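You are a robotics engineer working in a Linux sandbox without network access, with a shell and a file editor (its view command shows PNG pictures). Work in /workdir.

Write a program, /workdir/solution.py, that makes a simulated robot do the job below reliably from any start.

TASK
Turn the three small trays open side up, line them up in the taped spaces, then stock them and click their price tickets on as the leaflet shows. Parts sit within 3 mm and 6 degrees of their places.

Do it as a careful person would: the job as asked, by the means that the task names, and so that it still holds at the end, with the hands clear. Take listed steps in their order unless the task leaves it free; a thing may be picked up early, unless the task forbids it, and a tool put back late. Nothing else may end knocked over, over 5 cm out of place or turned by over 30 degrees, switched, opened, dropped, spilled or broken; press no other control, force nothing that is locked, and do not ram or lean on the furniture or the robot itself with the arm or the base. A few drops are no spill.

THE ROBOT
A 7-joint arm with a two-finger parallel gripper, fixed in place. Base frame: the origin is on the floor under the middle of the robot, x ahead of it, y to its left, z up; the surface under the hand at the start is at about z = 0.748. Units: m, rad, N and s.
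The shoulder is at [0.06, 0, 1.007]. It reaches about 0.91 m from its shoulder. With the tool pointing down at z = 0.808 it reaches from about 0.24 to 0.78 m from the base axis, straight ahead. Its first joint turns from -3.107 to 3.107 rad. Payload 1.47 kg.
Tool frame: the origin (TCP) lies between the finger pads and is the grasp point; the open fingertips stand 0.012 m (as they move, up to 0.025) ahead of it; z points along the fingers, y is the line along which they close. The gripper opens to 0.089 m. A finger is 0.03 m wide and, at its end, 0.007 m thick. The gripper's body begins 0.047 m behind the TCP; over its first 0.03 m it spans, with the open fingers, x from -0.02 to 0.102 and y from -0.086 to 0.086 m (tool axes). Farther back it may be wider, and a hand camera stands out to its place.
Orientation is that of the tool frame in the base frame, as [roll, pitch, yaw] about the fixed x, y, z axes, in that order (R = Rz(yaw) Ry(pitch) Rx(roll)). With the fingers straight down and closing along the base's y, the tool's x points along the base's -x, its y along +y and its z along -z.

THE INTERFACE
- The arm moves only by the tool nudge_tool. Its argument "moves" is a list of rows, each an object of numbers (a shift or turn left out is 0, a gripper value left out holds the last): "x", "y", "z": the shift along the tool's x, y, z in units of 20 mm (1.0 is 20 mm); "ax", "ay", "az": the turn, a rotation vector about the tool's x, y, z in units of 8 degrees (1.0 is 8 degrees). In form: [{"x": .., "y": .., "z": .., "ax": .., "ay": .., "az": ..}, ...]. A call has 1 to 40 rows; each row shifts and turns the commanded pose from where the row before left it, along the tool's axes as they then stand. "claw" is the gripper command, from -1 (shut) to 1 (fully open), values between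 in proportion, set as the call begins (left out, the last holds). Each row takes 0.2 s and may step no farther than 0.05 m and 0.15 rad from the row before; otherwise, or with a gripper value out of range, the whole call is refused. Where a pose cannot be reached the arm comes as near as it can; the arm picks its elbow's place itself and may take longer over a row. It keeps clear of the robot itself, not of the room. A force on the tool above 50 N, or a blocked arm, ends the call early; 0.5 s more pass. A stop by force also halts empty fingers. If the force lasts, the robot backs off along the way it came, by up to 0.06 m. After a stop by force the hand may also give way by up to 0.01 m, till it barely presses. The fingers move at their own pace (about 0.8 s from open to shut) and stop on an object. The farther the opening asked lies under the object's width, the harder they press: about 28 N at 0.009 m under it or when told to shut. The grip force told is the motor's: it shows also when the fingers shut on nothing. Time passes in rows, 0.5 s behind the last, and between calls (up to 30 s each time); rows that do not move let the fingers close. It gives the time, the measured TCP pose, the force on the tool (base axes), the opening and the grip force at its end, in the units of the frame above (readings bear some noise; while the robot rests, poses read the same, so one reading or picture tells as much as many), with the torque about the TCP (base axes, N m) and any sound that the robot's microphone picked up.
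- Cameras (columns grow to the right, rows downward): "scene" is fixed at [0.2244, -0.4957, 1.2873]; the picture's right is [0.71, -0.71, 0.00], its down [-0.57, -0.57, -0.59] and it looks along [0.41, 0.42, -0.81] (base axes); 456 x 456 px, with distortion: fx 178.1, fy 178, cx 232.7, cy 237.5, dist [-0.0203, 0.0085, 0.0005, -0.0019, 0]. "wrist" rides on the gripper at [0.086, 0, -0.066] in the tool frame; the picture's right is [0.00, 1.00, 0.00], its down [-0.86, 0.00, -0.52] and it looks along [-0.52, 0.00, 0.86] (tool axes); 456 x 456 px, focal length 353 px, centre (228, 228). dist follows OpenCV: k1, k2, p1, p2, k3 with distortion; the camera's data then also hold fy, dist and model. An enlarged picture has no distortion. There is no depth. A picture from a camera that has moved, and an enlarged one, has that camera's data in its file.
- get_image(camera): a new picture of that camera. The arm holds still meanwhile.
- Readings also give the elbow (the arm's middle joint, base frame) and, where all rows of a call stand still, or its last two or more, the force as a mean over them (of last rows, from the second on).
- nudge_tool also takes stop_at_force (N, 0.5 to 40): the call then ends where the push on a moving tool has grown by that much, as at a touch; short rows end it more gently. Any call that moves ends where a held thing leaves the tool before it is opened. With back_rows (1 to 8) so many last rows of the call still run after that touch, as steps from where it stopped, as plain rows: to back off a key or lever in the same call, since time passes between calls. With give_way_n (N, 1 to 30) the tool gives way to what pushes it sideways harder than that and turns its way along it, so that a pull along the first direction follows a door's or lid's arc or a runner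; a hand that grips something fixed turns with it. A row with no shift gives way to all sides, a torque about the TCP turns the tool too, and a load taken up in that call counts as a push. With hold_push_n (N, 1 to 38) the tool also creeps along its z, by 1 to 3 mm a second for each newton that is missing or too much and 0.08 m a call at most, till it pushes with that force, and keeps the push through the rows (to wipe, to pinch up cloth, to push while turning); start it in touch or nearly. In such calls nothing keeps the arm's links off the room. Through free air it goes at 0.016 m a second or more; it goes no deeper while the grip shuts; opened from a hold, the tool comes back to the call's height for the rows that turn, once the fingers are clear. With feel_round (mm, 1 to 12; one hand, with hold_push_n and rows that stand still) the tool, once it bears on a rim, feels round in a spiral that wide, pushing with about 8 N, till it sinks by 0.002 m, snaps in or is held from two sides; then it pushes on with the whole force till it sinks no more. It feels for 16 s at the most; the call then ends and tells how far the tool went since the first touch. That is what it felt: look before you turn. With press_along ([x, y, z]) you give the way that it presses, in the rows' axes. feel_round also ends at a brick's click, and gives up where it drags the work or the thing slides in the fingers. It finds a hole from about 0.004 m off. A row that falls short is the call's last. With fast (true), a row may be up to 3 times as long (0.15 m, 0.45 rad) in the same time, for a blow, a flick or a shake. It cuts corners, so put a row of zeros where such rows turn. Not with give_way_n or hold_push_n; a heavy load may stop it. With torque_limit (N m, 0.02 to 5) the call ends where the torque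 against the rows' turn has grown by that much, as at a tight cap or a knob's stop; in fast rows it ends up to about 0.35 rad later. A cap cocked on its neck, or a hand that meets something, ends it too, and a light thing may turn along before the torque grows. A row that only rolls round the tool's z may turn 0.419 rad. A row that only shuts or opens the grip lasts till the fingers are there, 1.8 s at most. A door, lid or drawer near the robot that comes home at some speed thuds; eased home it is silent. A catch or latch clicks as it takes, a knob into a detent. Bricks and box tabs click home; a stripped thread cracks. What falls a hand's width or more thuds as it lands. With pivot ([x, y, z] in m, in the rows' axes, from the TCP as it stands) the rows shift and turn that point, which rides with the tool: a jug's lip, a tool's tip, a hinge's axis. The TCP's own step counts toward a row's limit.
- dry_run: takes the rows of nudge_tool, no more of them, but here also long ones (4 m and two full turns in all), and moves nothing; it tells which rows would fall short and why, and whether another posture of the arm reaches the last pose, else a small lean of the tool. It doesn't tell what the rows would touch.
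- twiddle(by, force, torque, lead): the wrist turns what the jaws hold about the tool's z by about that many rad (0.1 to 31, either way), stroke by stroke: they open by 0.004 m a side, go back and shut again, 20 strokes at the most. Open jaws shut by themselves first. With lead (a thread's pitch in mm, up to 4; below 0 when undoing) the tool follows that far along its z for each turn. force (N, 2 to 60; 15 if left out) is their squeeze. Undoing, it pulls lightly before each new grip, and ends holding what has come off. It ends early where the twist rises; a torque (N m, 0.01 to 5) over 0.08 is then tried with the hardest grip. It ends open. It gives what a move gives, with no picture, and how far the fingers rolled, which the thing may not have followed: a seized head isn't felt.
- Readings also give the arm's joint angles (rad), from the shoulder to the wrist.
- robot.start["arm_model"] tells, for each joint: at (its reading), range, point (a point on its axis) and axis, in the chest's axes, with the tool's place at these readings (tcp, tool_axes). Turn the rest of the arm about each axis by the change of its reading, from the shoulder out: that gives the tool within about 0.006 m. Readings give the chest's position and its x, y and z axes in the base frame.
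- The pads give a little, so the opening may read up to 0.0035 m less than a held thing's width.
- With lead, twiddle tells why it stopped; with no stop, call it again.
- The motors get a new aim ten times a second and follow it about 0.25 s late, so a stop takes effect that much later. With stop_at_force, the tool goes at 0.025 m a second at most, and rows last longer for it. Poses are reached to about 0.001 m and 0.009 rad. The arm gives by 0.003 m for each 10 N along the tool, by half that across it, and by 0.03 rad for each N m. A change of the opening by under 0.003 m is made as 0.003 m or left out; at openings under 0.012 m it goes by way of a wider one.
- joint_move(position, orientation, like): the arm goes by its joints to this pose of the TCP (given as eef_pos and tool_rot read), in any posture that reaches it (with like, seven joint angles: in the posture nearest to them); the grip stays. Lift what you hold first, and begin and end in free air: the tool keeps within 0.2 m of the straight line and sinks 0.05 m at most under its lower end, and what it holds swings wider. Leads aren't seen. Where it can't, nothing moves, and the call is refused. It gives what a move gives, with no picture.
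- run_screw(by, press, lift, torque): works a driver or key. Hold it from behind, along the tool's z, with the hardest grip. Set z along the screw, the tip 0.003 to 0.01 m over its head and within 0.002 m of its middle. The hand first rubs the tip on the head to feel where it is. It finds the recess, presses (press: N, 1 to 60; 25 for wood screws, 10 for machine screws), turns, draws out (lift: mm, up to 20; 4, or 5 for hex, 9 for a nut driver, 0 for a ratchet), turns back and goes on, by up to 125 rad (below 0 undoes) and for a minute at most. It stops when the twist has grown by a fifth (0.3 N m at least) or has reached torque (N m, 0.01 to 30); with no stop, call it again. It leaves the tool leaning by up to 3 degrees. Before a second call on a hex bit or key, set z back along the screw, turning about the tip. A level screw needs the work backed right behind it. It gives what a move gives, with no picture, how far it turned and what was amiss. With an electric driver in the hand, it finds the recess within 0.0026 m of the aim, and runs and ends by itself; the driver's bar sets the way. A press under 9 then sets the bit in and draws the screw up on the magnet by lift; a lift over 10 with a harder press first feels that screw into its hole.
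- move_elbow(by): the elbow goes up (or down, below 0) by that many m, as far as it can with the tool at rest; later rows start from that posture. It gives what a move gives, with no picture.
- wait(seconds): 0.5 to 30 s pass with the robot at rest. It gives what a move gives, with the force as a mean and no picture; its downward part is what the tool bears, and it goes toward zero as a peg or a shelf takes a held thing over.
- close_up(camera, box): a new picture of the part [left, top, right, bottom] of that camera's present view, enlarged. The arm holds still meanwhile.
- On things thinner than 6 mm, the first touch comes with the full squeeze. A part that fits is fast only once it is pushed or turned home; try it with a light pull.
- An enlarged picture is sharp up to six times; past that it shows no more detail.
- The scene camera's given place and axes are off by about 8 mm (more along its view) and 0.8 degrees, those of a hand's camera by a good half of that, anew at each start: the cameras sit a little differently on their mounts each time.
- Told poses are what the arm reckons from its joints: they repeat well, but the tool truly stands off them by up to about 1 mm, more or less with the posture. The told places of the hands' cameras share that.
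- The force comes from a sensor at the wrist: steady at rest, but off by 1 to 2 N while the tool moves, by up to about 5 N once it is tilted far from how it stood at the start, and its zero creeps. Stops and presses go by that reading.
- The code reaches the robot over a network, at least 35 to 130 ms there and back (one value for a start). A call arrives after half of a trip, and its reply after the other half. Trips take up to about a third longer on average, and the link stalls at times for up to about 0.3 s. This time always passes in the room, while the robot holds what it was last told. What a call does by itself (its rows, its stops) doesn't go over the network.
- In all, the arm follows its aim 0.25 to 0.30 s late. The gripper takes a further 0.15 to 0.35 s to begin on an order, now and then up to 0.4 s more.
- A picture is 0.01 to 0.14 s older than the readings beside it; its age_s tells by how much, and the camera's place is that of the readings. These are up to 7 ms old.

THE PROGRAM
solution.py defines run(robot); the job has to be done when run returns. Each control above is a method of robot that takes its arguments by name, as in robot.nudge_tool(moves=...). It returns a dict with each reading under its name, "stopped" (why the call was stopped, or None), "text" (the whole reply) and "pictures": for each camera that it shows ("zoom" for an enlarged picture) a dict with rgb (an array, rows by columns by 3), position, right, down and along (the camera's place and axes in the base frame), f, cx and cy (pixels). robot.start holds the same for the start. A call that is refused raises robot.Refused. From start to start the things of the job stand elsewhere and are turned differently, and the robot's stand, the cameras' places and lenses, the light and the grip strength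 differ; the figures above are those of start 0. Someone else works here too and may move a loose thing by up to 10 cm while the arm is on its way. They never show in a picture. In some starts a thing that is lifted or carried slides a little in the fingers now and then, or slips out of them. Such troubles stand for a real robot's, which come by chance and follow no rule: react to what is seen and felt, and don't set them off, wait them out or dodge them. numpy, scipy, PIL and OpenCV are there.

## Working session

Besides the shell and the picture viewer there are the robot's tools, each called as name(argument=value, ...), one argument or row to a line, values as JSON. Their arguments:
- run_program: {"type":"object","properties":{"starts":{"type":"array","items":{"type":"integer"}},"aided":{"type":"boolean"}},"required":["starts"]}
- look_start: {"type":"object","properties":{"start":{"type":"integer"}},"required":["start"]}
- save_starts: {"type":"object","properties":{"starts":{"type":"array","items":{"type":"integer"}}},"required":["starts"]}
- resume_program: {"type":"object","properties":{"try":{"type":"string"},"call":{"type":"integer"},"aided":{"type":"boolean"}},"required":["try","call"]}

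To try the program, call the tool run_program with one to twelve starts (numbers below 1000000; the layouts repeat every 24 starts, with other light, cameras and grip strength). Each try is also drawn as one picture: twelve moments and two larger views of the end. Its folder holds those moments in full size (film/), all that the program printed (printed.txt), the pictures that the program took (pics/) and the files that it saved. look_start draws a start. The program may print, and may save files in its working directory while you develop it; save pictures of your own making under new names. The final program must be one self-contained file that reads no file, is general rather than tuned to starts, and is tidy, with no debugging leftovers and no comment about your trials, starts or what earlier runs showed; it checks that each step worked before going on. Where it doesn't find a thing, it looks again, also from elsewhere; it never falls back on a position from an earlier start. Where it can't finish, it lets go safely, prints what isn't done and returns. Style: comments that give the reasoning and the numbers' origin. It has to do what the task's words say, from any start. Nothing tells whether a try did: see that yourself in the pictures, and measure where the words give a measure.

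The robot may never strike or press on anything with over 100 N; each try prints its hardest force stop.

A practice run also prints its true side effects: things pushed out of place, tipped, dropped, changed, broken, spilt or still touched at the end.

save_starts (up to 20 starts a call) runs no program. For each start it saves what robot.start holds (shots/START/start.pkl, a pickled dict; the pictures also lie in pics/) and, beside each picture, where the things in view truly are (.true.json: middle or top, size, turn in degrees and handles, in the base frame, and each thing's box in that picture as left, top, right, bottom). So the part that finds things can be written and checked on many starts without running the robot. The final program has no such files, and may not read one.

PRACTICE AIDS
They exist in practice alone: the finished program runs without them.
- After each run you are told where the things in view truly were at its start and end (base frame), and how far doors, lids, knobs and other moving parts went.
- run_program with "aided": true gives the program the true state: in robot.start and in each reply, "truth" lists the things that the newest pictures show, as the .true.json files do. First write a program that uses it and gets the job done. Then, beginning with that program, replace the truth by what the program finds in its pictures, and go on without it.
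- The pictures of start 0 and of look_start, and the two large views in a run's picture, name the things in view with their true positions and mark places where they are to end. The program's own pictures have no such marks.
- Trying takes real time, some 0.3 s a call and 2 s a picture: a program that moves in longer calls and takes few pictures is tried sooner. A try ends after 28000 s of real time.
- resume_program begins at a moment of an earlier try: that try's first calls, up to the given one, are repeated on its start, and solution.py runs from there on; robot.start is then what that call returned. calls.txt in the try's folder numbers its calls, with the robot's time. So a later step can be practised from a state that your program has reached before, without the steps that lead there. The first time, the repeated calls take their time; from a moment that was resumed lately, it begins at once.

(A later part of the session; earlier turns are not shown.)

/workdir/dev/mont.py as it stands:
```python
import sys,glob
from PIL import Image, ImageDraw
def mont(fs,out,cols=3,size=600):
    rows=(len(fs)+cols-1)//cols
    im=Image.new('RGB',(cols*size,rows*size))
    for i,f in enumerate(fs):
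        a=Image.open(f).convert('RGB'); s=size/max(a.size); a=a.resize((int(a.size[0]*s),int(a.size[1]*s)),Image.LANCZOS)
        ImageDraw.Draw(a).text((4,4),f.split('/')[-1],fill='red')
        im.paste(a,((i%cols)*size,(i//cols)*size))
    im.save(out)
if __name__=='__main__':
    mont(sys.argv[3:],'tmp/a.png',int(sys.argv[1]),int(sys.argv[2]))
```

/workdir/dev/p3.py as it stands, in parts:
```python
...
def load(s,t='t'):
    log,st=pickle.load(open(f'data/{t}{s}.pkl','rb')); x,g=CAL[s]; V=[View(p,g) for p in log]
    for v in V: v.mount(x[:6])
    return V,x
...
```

View /workdir/tmp/a.png

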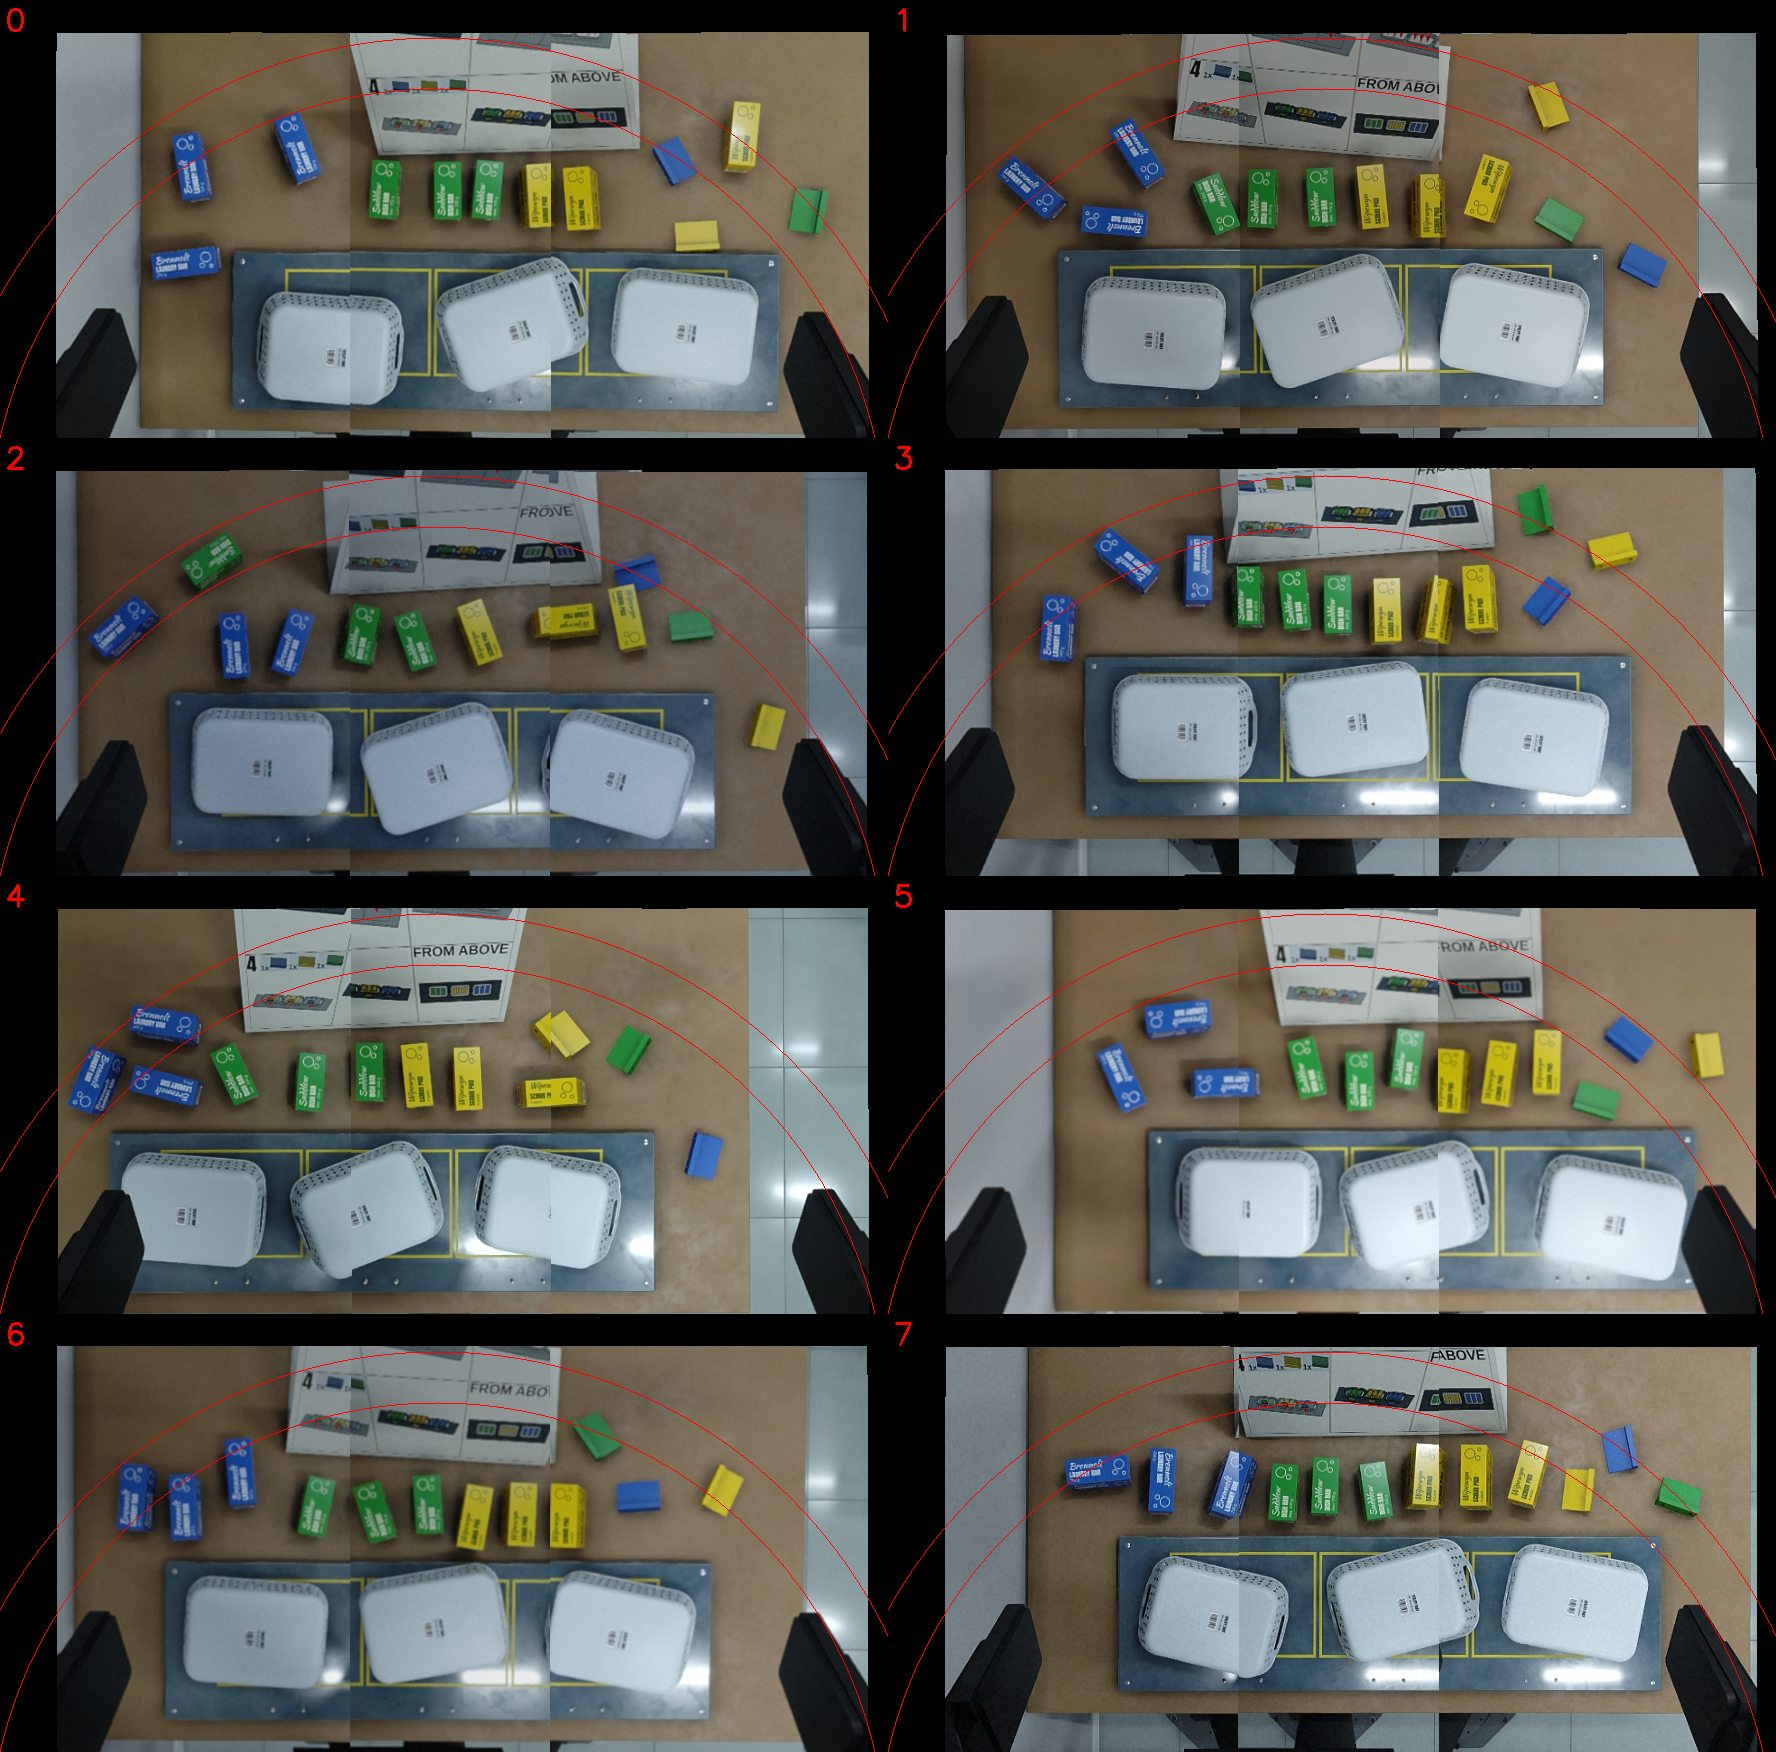

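```bash
cd /workdir; python dev/mont.py 3 600 runs/018_start8/pics/0{25_wrist,26_zoom,29_zoom,33_zoom,35_wrist,36_zoom}.png; cp tmp/a.png tmp/a0.png; ls runs/007_start0/pics; python dev/mont.py 3 600 runs/007_start0/pics/*_zoom.png
```

```text
000_scene.json
000_scene.png
000_wrist.json
000_wrist.png
003_wrist.json
003_wrist.png
004_zoom.json
004_zoom.png
005_zoom.json
005_zoom.png
010_wrist.json
010_wrist.png
011_zoom.json
011_zoom.png
012_zoom.json
012_zoom.png
017_wrist.json
017_wrist.png
018_zoom.json
018_zoom.png
019_zoom.json
019_zoom.png
024_wrist.json
024_wrist.png
025_zoom.json
025_zoom.png
030_wrist.json
030_wrist.png
031_zoom.json
031_zoom.png
036_wrist.json
036_wrist.png
037_zoom.json
037_zoom.png
042_wrist.json
042_wrist.png
043_zoom.json
043_zoom.png
048_wrist.json
048_wrist.png
049_zoom.json
049_zoom.png
054_wrist.json
054_wrist.png
055_zoom.json
055_zoom.png
060_wrist.json
060_wrist.png
061_zoom.json
061_zoom.png
066_wrist.json
066_wrist.png
067_zoom.json
067_zoom.png
072_wrist.json
072_wrist.png
073_zoom.json
073_zoom.png
078_wrist.json
078_wrist.png
079_zoom.json
079_zoom.png
```

View /workdir/tmp/a0.png

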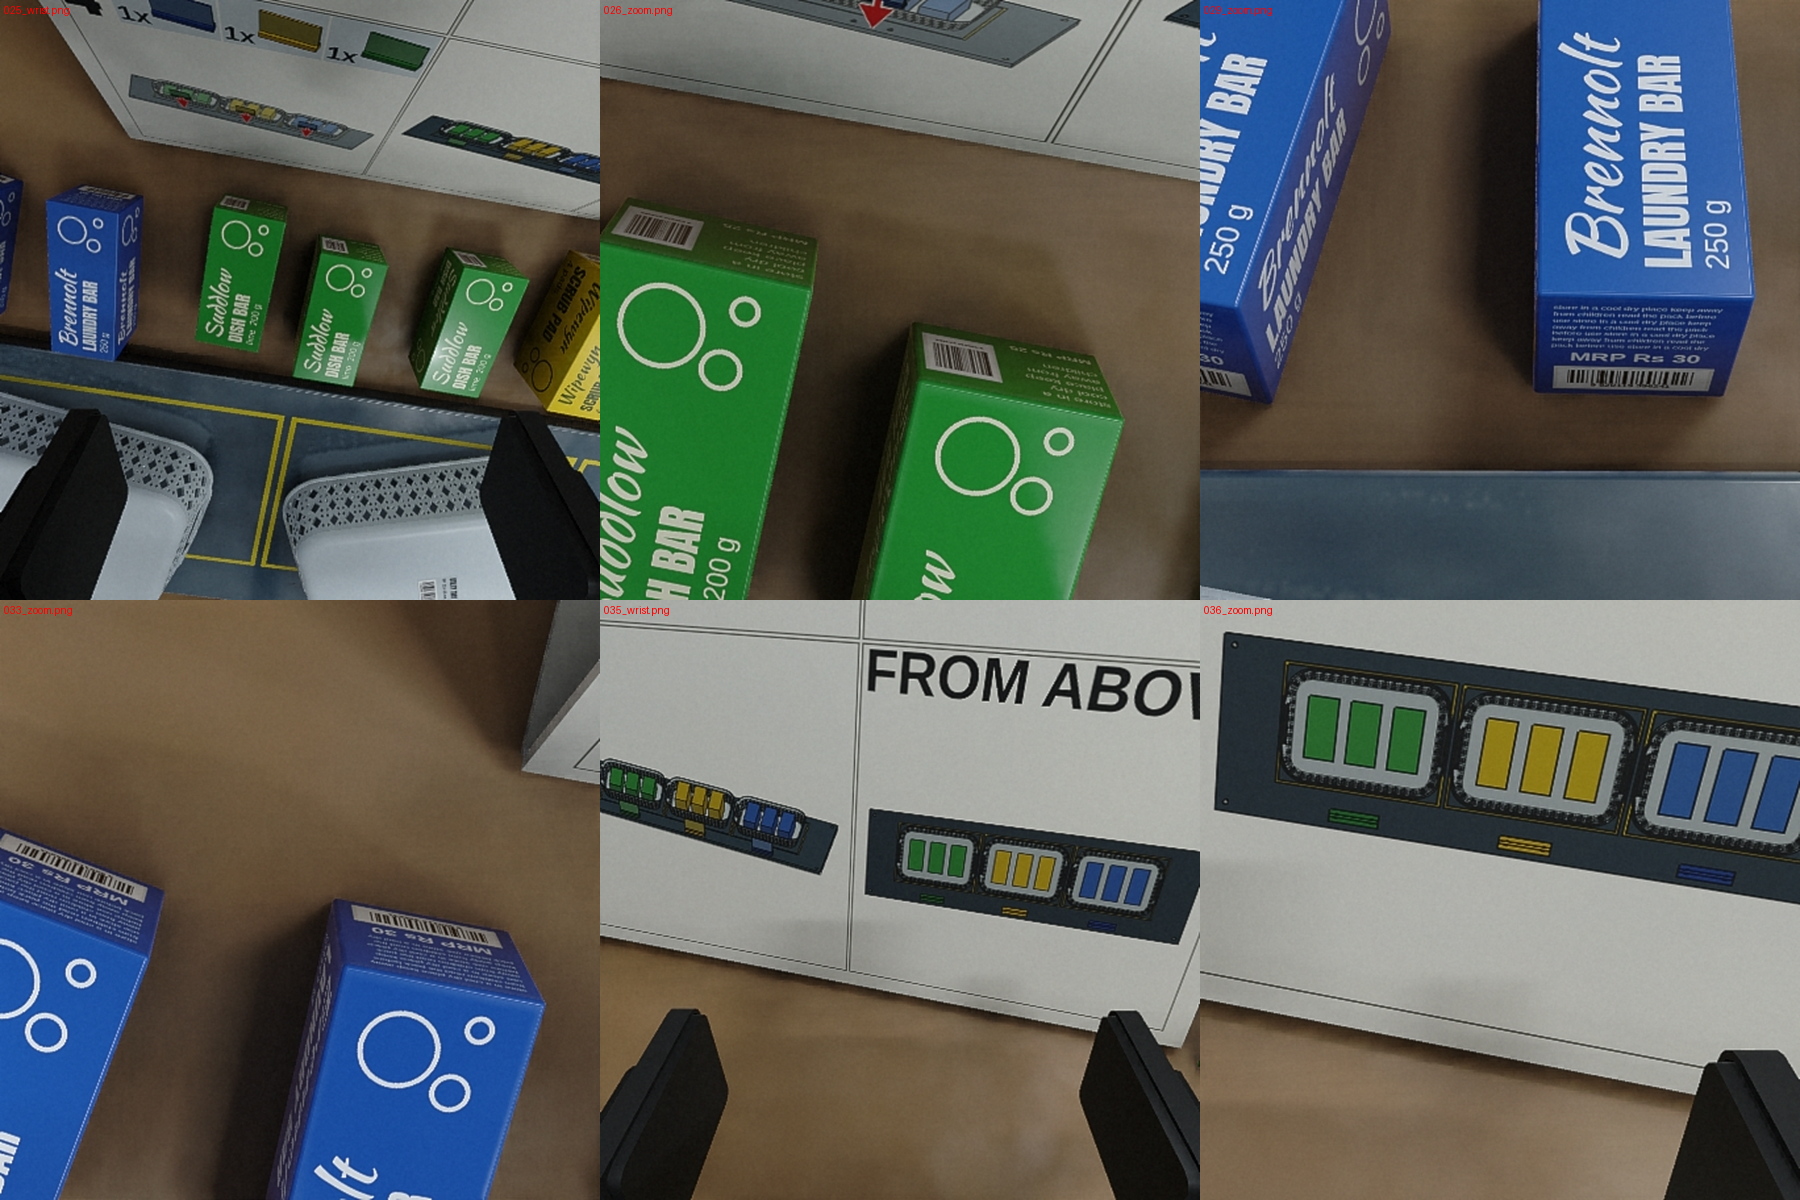

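View /workdir/tmp/a.png

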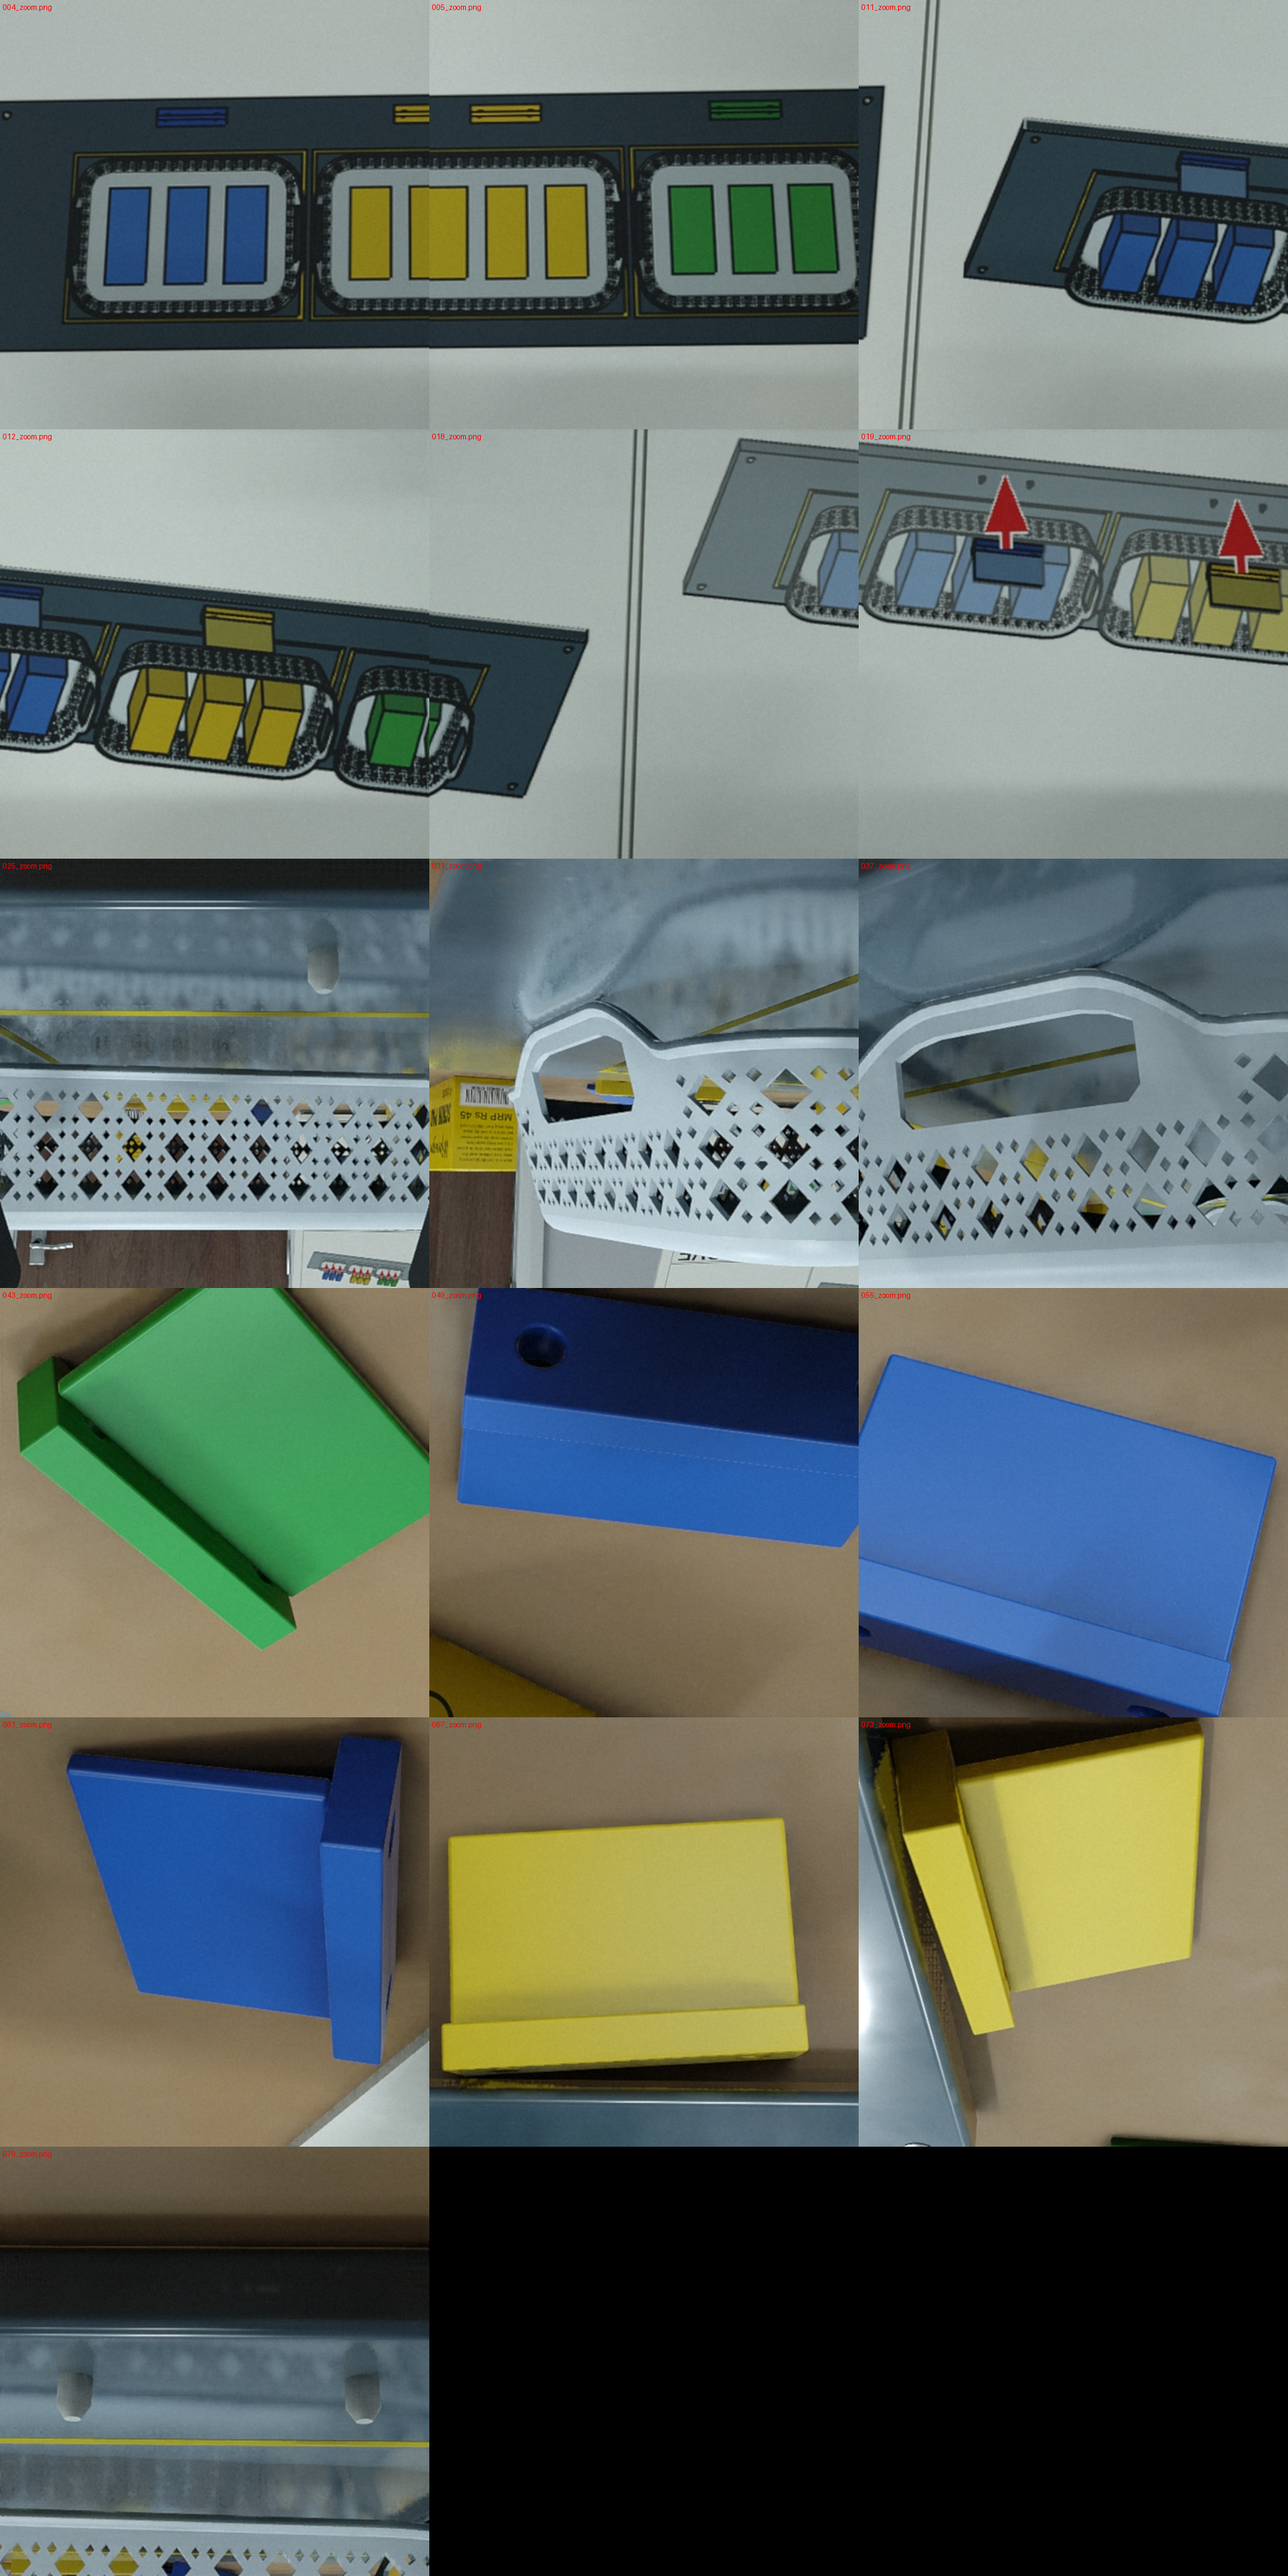

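```bash
cd /workdir; python - <<'E'
import pickle,numpy as np,json
np.set_printoptions(precision=3,suppress=True,linewidth=200)
C=pickle.load(open('data/cal.pkl','rb'))
for s,(x,g) in C.items(): print(s,x[6:10])
st=pickle.load(open('shots/0/start.pkl','rb')); print(st.keys()); print(st['arm_model']); print(st['text'][:1500])
E
cat runs/010_start0/solution.py | sed -n '/^def run/,$p'; tail -50 runs/012_start0/printed.txt | cut -c1-260
```

```text
0 [ 0.4   -0.106 -0.002  0.756]
1 [ 0.4   -0.005  0.001  0.756]
2 [ 0.4   -0.004 -0.     0.755]
3 [ 0.45  -0.054  0.001  0.756]
4 [0.4   0.095 0.001 0.755]
5 [ 0.399 -0.154  0.002  0.756]
6 [ 0.401 -0.004 -0.     0.756]
7 [ 0.45  -0.105 -0.     0.756]
8 [0.4   0.095 0.    0.756]
9 [ 0.4   -0.104 -0.     0.756]
10 [ 0.399 -0.055  0.001  0.756]
11 [ 0.45  -0.006 -0.001  0.755]
12 [ 0.449 -0.004  0.002  0.757]
13 [ 0.401 -0.005  0.001  0.756]
14 [ 0.4   -0.105  0.     0.755]
15 [ 0.4   -0.054  0.002  0.756]
16 [0.4   0.195 0.001 0.755]
17 [ 0.451 -0.055  0.001  0.755]
18 [ 0.499 -0.056  0.001  0.756]
19 [ 0.45  -0.105  0.     0.756]
dict_keys(['stopped', 'text', 'time_s', 'eef_pos', 'tool_rot', 'wrist_force', 'moment', 'finger_gap', 'finger_force', 'joint angles', 'elbow', 'chest position', 'chest axes', 'pictures', 'arm_model'])
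{'at': [-1.64602, -0.81402, 1.07425, 2.06577, 0.69359, 1.54898, 2.38011], 'range': [[-3.05433, 3.05433], [-2.02458, 2.05949], [-3.05433, 3.05433], [-0.05236, 3.15905], [-3.05433, 3.05433], [-1.65806, 3.10669], [-3.05433, 3.05433]], 'point': [[0.06, 0.0, 0.0], [0.06, 0.0, 0.0], [0.076, 0.2124, 0.2012], [0.1207, 0.1918, 0.2193], [0.4038, -0.0093, 0.2716], [0.4038, -0.0093, 0.2716], [0.4589, -0.0618, 0.1746]], 'axis': [[0.0, 0.0, 1.0], [0.9972, -0.0751, 0.0], [0.0546, 0.725, 0.6866], [0.5204, 0.5662, -0.6393], [0.724, -0.6895, -0.0213], [0.6897, 0.7241, -0.0001], [0.0003, -0.0004, -1.0]], 'slides': [False, False, False, False, False, False, False], 'tcp': [0.4589, -0.0618, 0.0249], 'tool_axes': [[-1.0, -0.0005, -0.0003], [-0.0005, 1.0, -0.0004], [0.0003, -0.0004, -1.0]]}
time_s: 0.0
eef_pos: [0.459, -0.0616, 1.0318]
tool_rot: [3.142, 0.0, -3.142]
wrist_force: [0.0, 0.0, 0.0]
moment: [0.0, 0.0, 0.0]
finger_gap: 0.0887
finger_force: 0.0
joint angles: [-1.646, -0.813, 1.075, 2.066, 0.693, 1.548, 2.381]
elbow: [0.1211, 0.1918, 1.226]
chest position: [0.0001, 0.0001, 1.007]
chest axes: [[1.0, 0.0004, 0.0], [-0.0004, 1.0, 0.0], [0.0, 0.0, 1.0]]
def run(robot):
    a=Arm(robot); k=Kin(robot.start)
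    np.set_printoptions(precision=4,suppress=True,linewidth=150)
    v=np.array([0.3533,-0.109,5.9*D]); Z=np.array([0,0,1.])
    jmove(a,k,np.array([v[0],v[1],0.84]),down(v[2]),None)
    a.go([v[0],v[1],0.829],step=0.005)
    a.go([v[0],v[1],0.8285],step=0.005,hold_push_n=8)
    a.go([0.370,-0.105,a.p[2]],down(-1*D),step=0.003,hold_push_n=8)
    a.go(a.p+[0,0,0.1]); jmove(a,k,*campose([0.40,-0.105,1.15],np.pi),None)
    v=fittray([fix(a.pic())],[0.37,-0.105,0*D])
    n=np.array([np.cos(v[2]),np.sin(v[2]),0]); c=np.array([v[0],v[1],0.755])
    def hand(tip,pitch,gap):
        R=side(v[2]+np.pi,pitch,1); up=R[:,1]*np.sign(R[2,1])
        return tip+up*gap/2-R[:,2]*tipz(gap),R
    P=47*D; G=0.0887
    tip=c+n*(0.082+0.004)+Z*(0.007*np.cos(P)+0.0015)
    p,R=hand(tip,P,G)
    jmove(a,k,p+Z*0.10,R,None)
    a.go(p+Z*0.01,R); a.go(p,R,step=0.005); a.pic()
    tip=tip-n*0.013
    a.go(*hand(tip,P,G),step=0.003); a.pic()
    piv=c-n*0.0836
    def rim(phi):
        if phi<14*D: return c+n*(-0.022+0.104*np.cos(phi)-0.014*np.sin(phi))+Z*(0.104*np.sin(phi)+0.014*np.cos(phi))
        return piv+n*0.164*np.cos(phi)+Z*0.164*np.sin(phi)
    def at(phi,pitch,gap,depth,lift=0):
        z=side(v[2]+np.pi,pitch*D,1)[:,2]
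        return hand(rim(phi*D)+Z*lift+z*0.011-n*depth,pitch*D,gap)
    for f,pt,dp in ((5,43,0.002),(10,38,0.004),(15,33,0.008),(22,30,0.016),(30,30,0.022),(40,30,0.025),(50,30,0.025)):
        a.go(*at(f,pt,G,dp),step=0.006); a.pic()
    szoom(a,c+Z*0.05,45)
[ 0.375  -0.1058  0.886 ]
go [ 0.3581 -0.1058  0.912 ] err [ 0.2  0.1 -0.1] [-0.   -0.09 -0.01] F [-0.8, 1.1, -1.2] M [-0.07, 0.08, 0.15] gap 0.0615 
go [ 0.3679 -0.1058  0.9027] err [0.1 0.1 0.4] [ 0.    0.02 -0.01] F [-0.8, 0.7, -1.4] M [-0.04, 0.11, 0.09] gap 0.0355 
time_s: 81.0
eef_pos: [0.3666, -0.1057, 0.905]
tool_rot: [2.07, 0.0, -1.573]
wrist_force: [-2.8, 0.9, 4.2]
mean force: [-1.94, 0.88, 1.66]
moment: [-0.05, 0.91, 0.09]
finger_gap: 0.0227
finger_force: 27.2
joint angles: [-0.141, 0.478, -0.058, 1.773, -0.166, 1.948, 1.395]
elbow: [0.2389, -0.0278, 1.2428]
joints allow a turn about the tool's z of: [1.745, -5.76]
chest position: [-0.0, 0.0001, 1.007]
chest axes: [[1.0, 0.0, 0.0001], [0.0, 1.0, 0.0], [-0.0001, 0.0, 1.0]]
go [ 0.3679 -0.1058  0.9107] err [-1.5  0.1  1.8] [-0.11  1.23 -0.13] F [-2.9, 1.0, 4.0] M [-0.07, 0.79, 0.09] gap 0.018 
go [ 0.3679 -0.1058  0.9187] err [ 0.1  0.5 -0.1] [ 0.    0.14 -0.01] F [-0.5, 0.9, -2.2] M [-0.05, 0.13, 0.11] gap 0.0027 
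go [ 0.3679 -0.1058  0.9267] err [ 0.2 -0.1  0.3] [-0.   -0.09 -0.01] F [-0.8, 0.8, -2.2] M [-0.04, 0.11, 0.1] gap 0.0027 
go [ 0.3679 -0.1058  0.9347] err [-0.2  0.2  0.1] [-0.   -0.09 -0.01] F [-0.7, 0.6, -2.4] M [-0.03, 0.15, 0.08] gap 0.0027 
go [ 0.3204 -0.1055  0.9049] err [0.5 0.4 0.1] [-0.11  0.11 -0.13] F [0.5, -0.4, -0.1] M [0.07, 0.13, 0.01] gap 0.0027 
go [ 0.3204 -0.1055  0.8129] err [ 0.5 -0.2  0.3] [-0.17 -0.47 -0.13] F [0.9, -0.6, 1.0] M [-0.08, -0.09, 0.0] gap 0.0027 
STOP stopped in row 5: the force on the tool changed by as much as was aske
go [ 0.3204 -0.1055  0.8009] err [ 0.5 -0.4  8.7] [-0.4  -1.1  -0.18] F [0.8, -0.5, 1.5] M [-0.1, -0.14, 0.0] gap 0.0032 
time_s: 94.6
eef_pos: [0.3209, -0.1059, 0.8096]
tool_rot: [-2.913, -0.007, -1.574]
wrist_force: [0.8, -0.5, 1.5]
moment: [-0.1, -0.14, 0.0]
finger_gap: 0.0032
finger_force: 24.7
joint angles: [-0.234, -0.468, -0.26, 3.077, -0.058, 0.312, 1.147]
elbow: [-0.0269, 0.007, 1.2908]
joints allow a turn about the tool's z of: [2.443, -5.061]
chest position: [0.0001, 0.0001, 1.007]
chest axes: [[1.0, 0.0, 0.0], [0.0, 1.0, 0.0], [0.0, 0.0, 1.0]]
stopped in row 5: the force on the tool changed by as much as was asked; the commanded pose now lies on the row's line, as far along as the tool got
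go [ 0.3084 -0.1059  0.8683] err [-0.5  0.4 -1. ] [-0.11 -0.12 -0.18] F [0.1, -0.4, 0.4] M [0.06, 0.05, -0.01] gap 0.016 
go [ 0.3084 -0.1059  0.9183] err [-0.5  0.2 -0.4] [-0.   -0.18 -0.18] F [0.4, -0.3, 0.3] M [0.04, 0.07, -0.01] gap 0.0887 
ik [-1.0816 -0.473   0.2795  2.4402 -2.4556 -0.876   1.9595]
jm 102.7 None [-0.2 -0.2 -0.7] [-1.094, -0.473, 0.29, 2.442, -2.45, -0.88, 1.953]
tray [ 0.3986 -0.1062] -0.19733075063053834 0.24737978934588573
```

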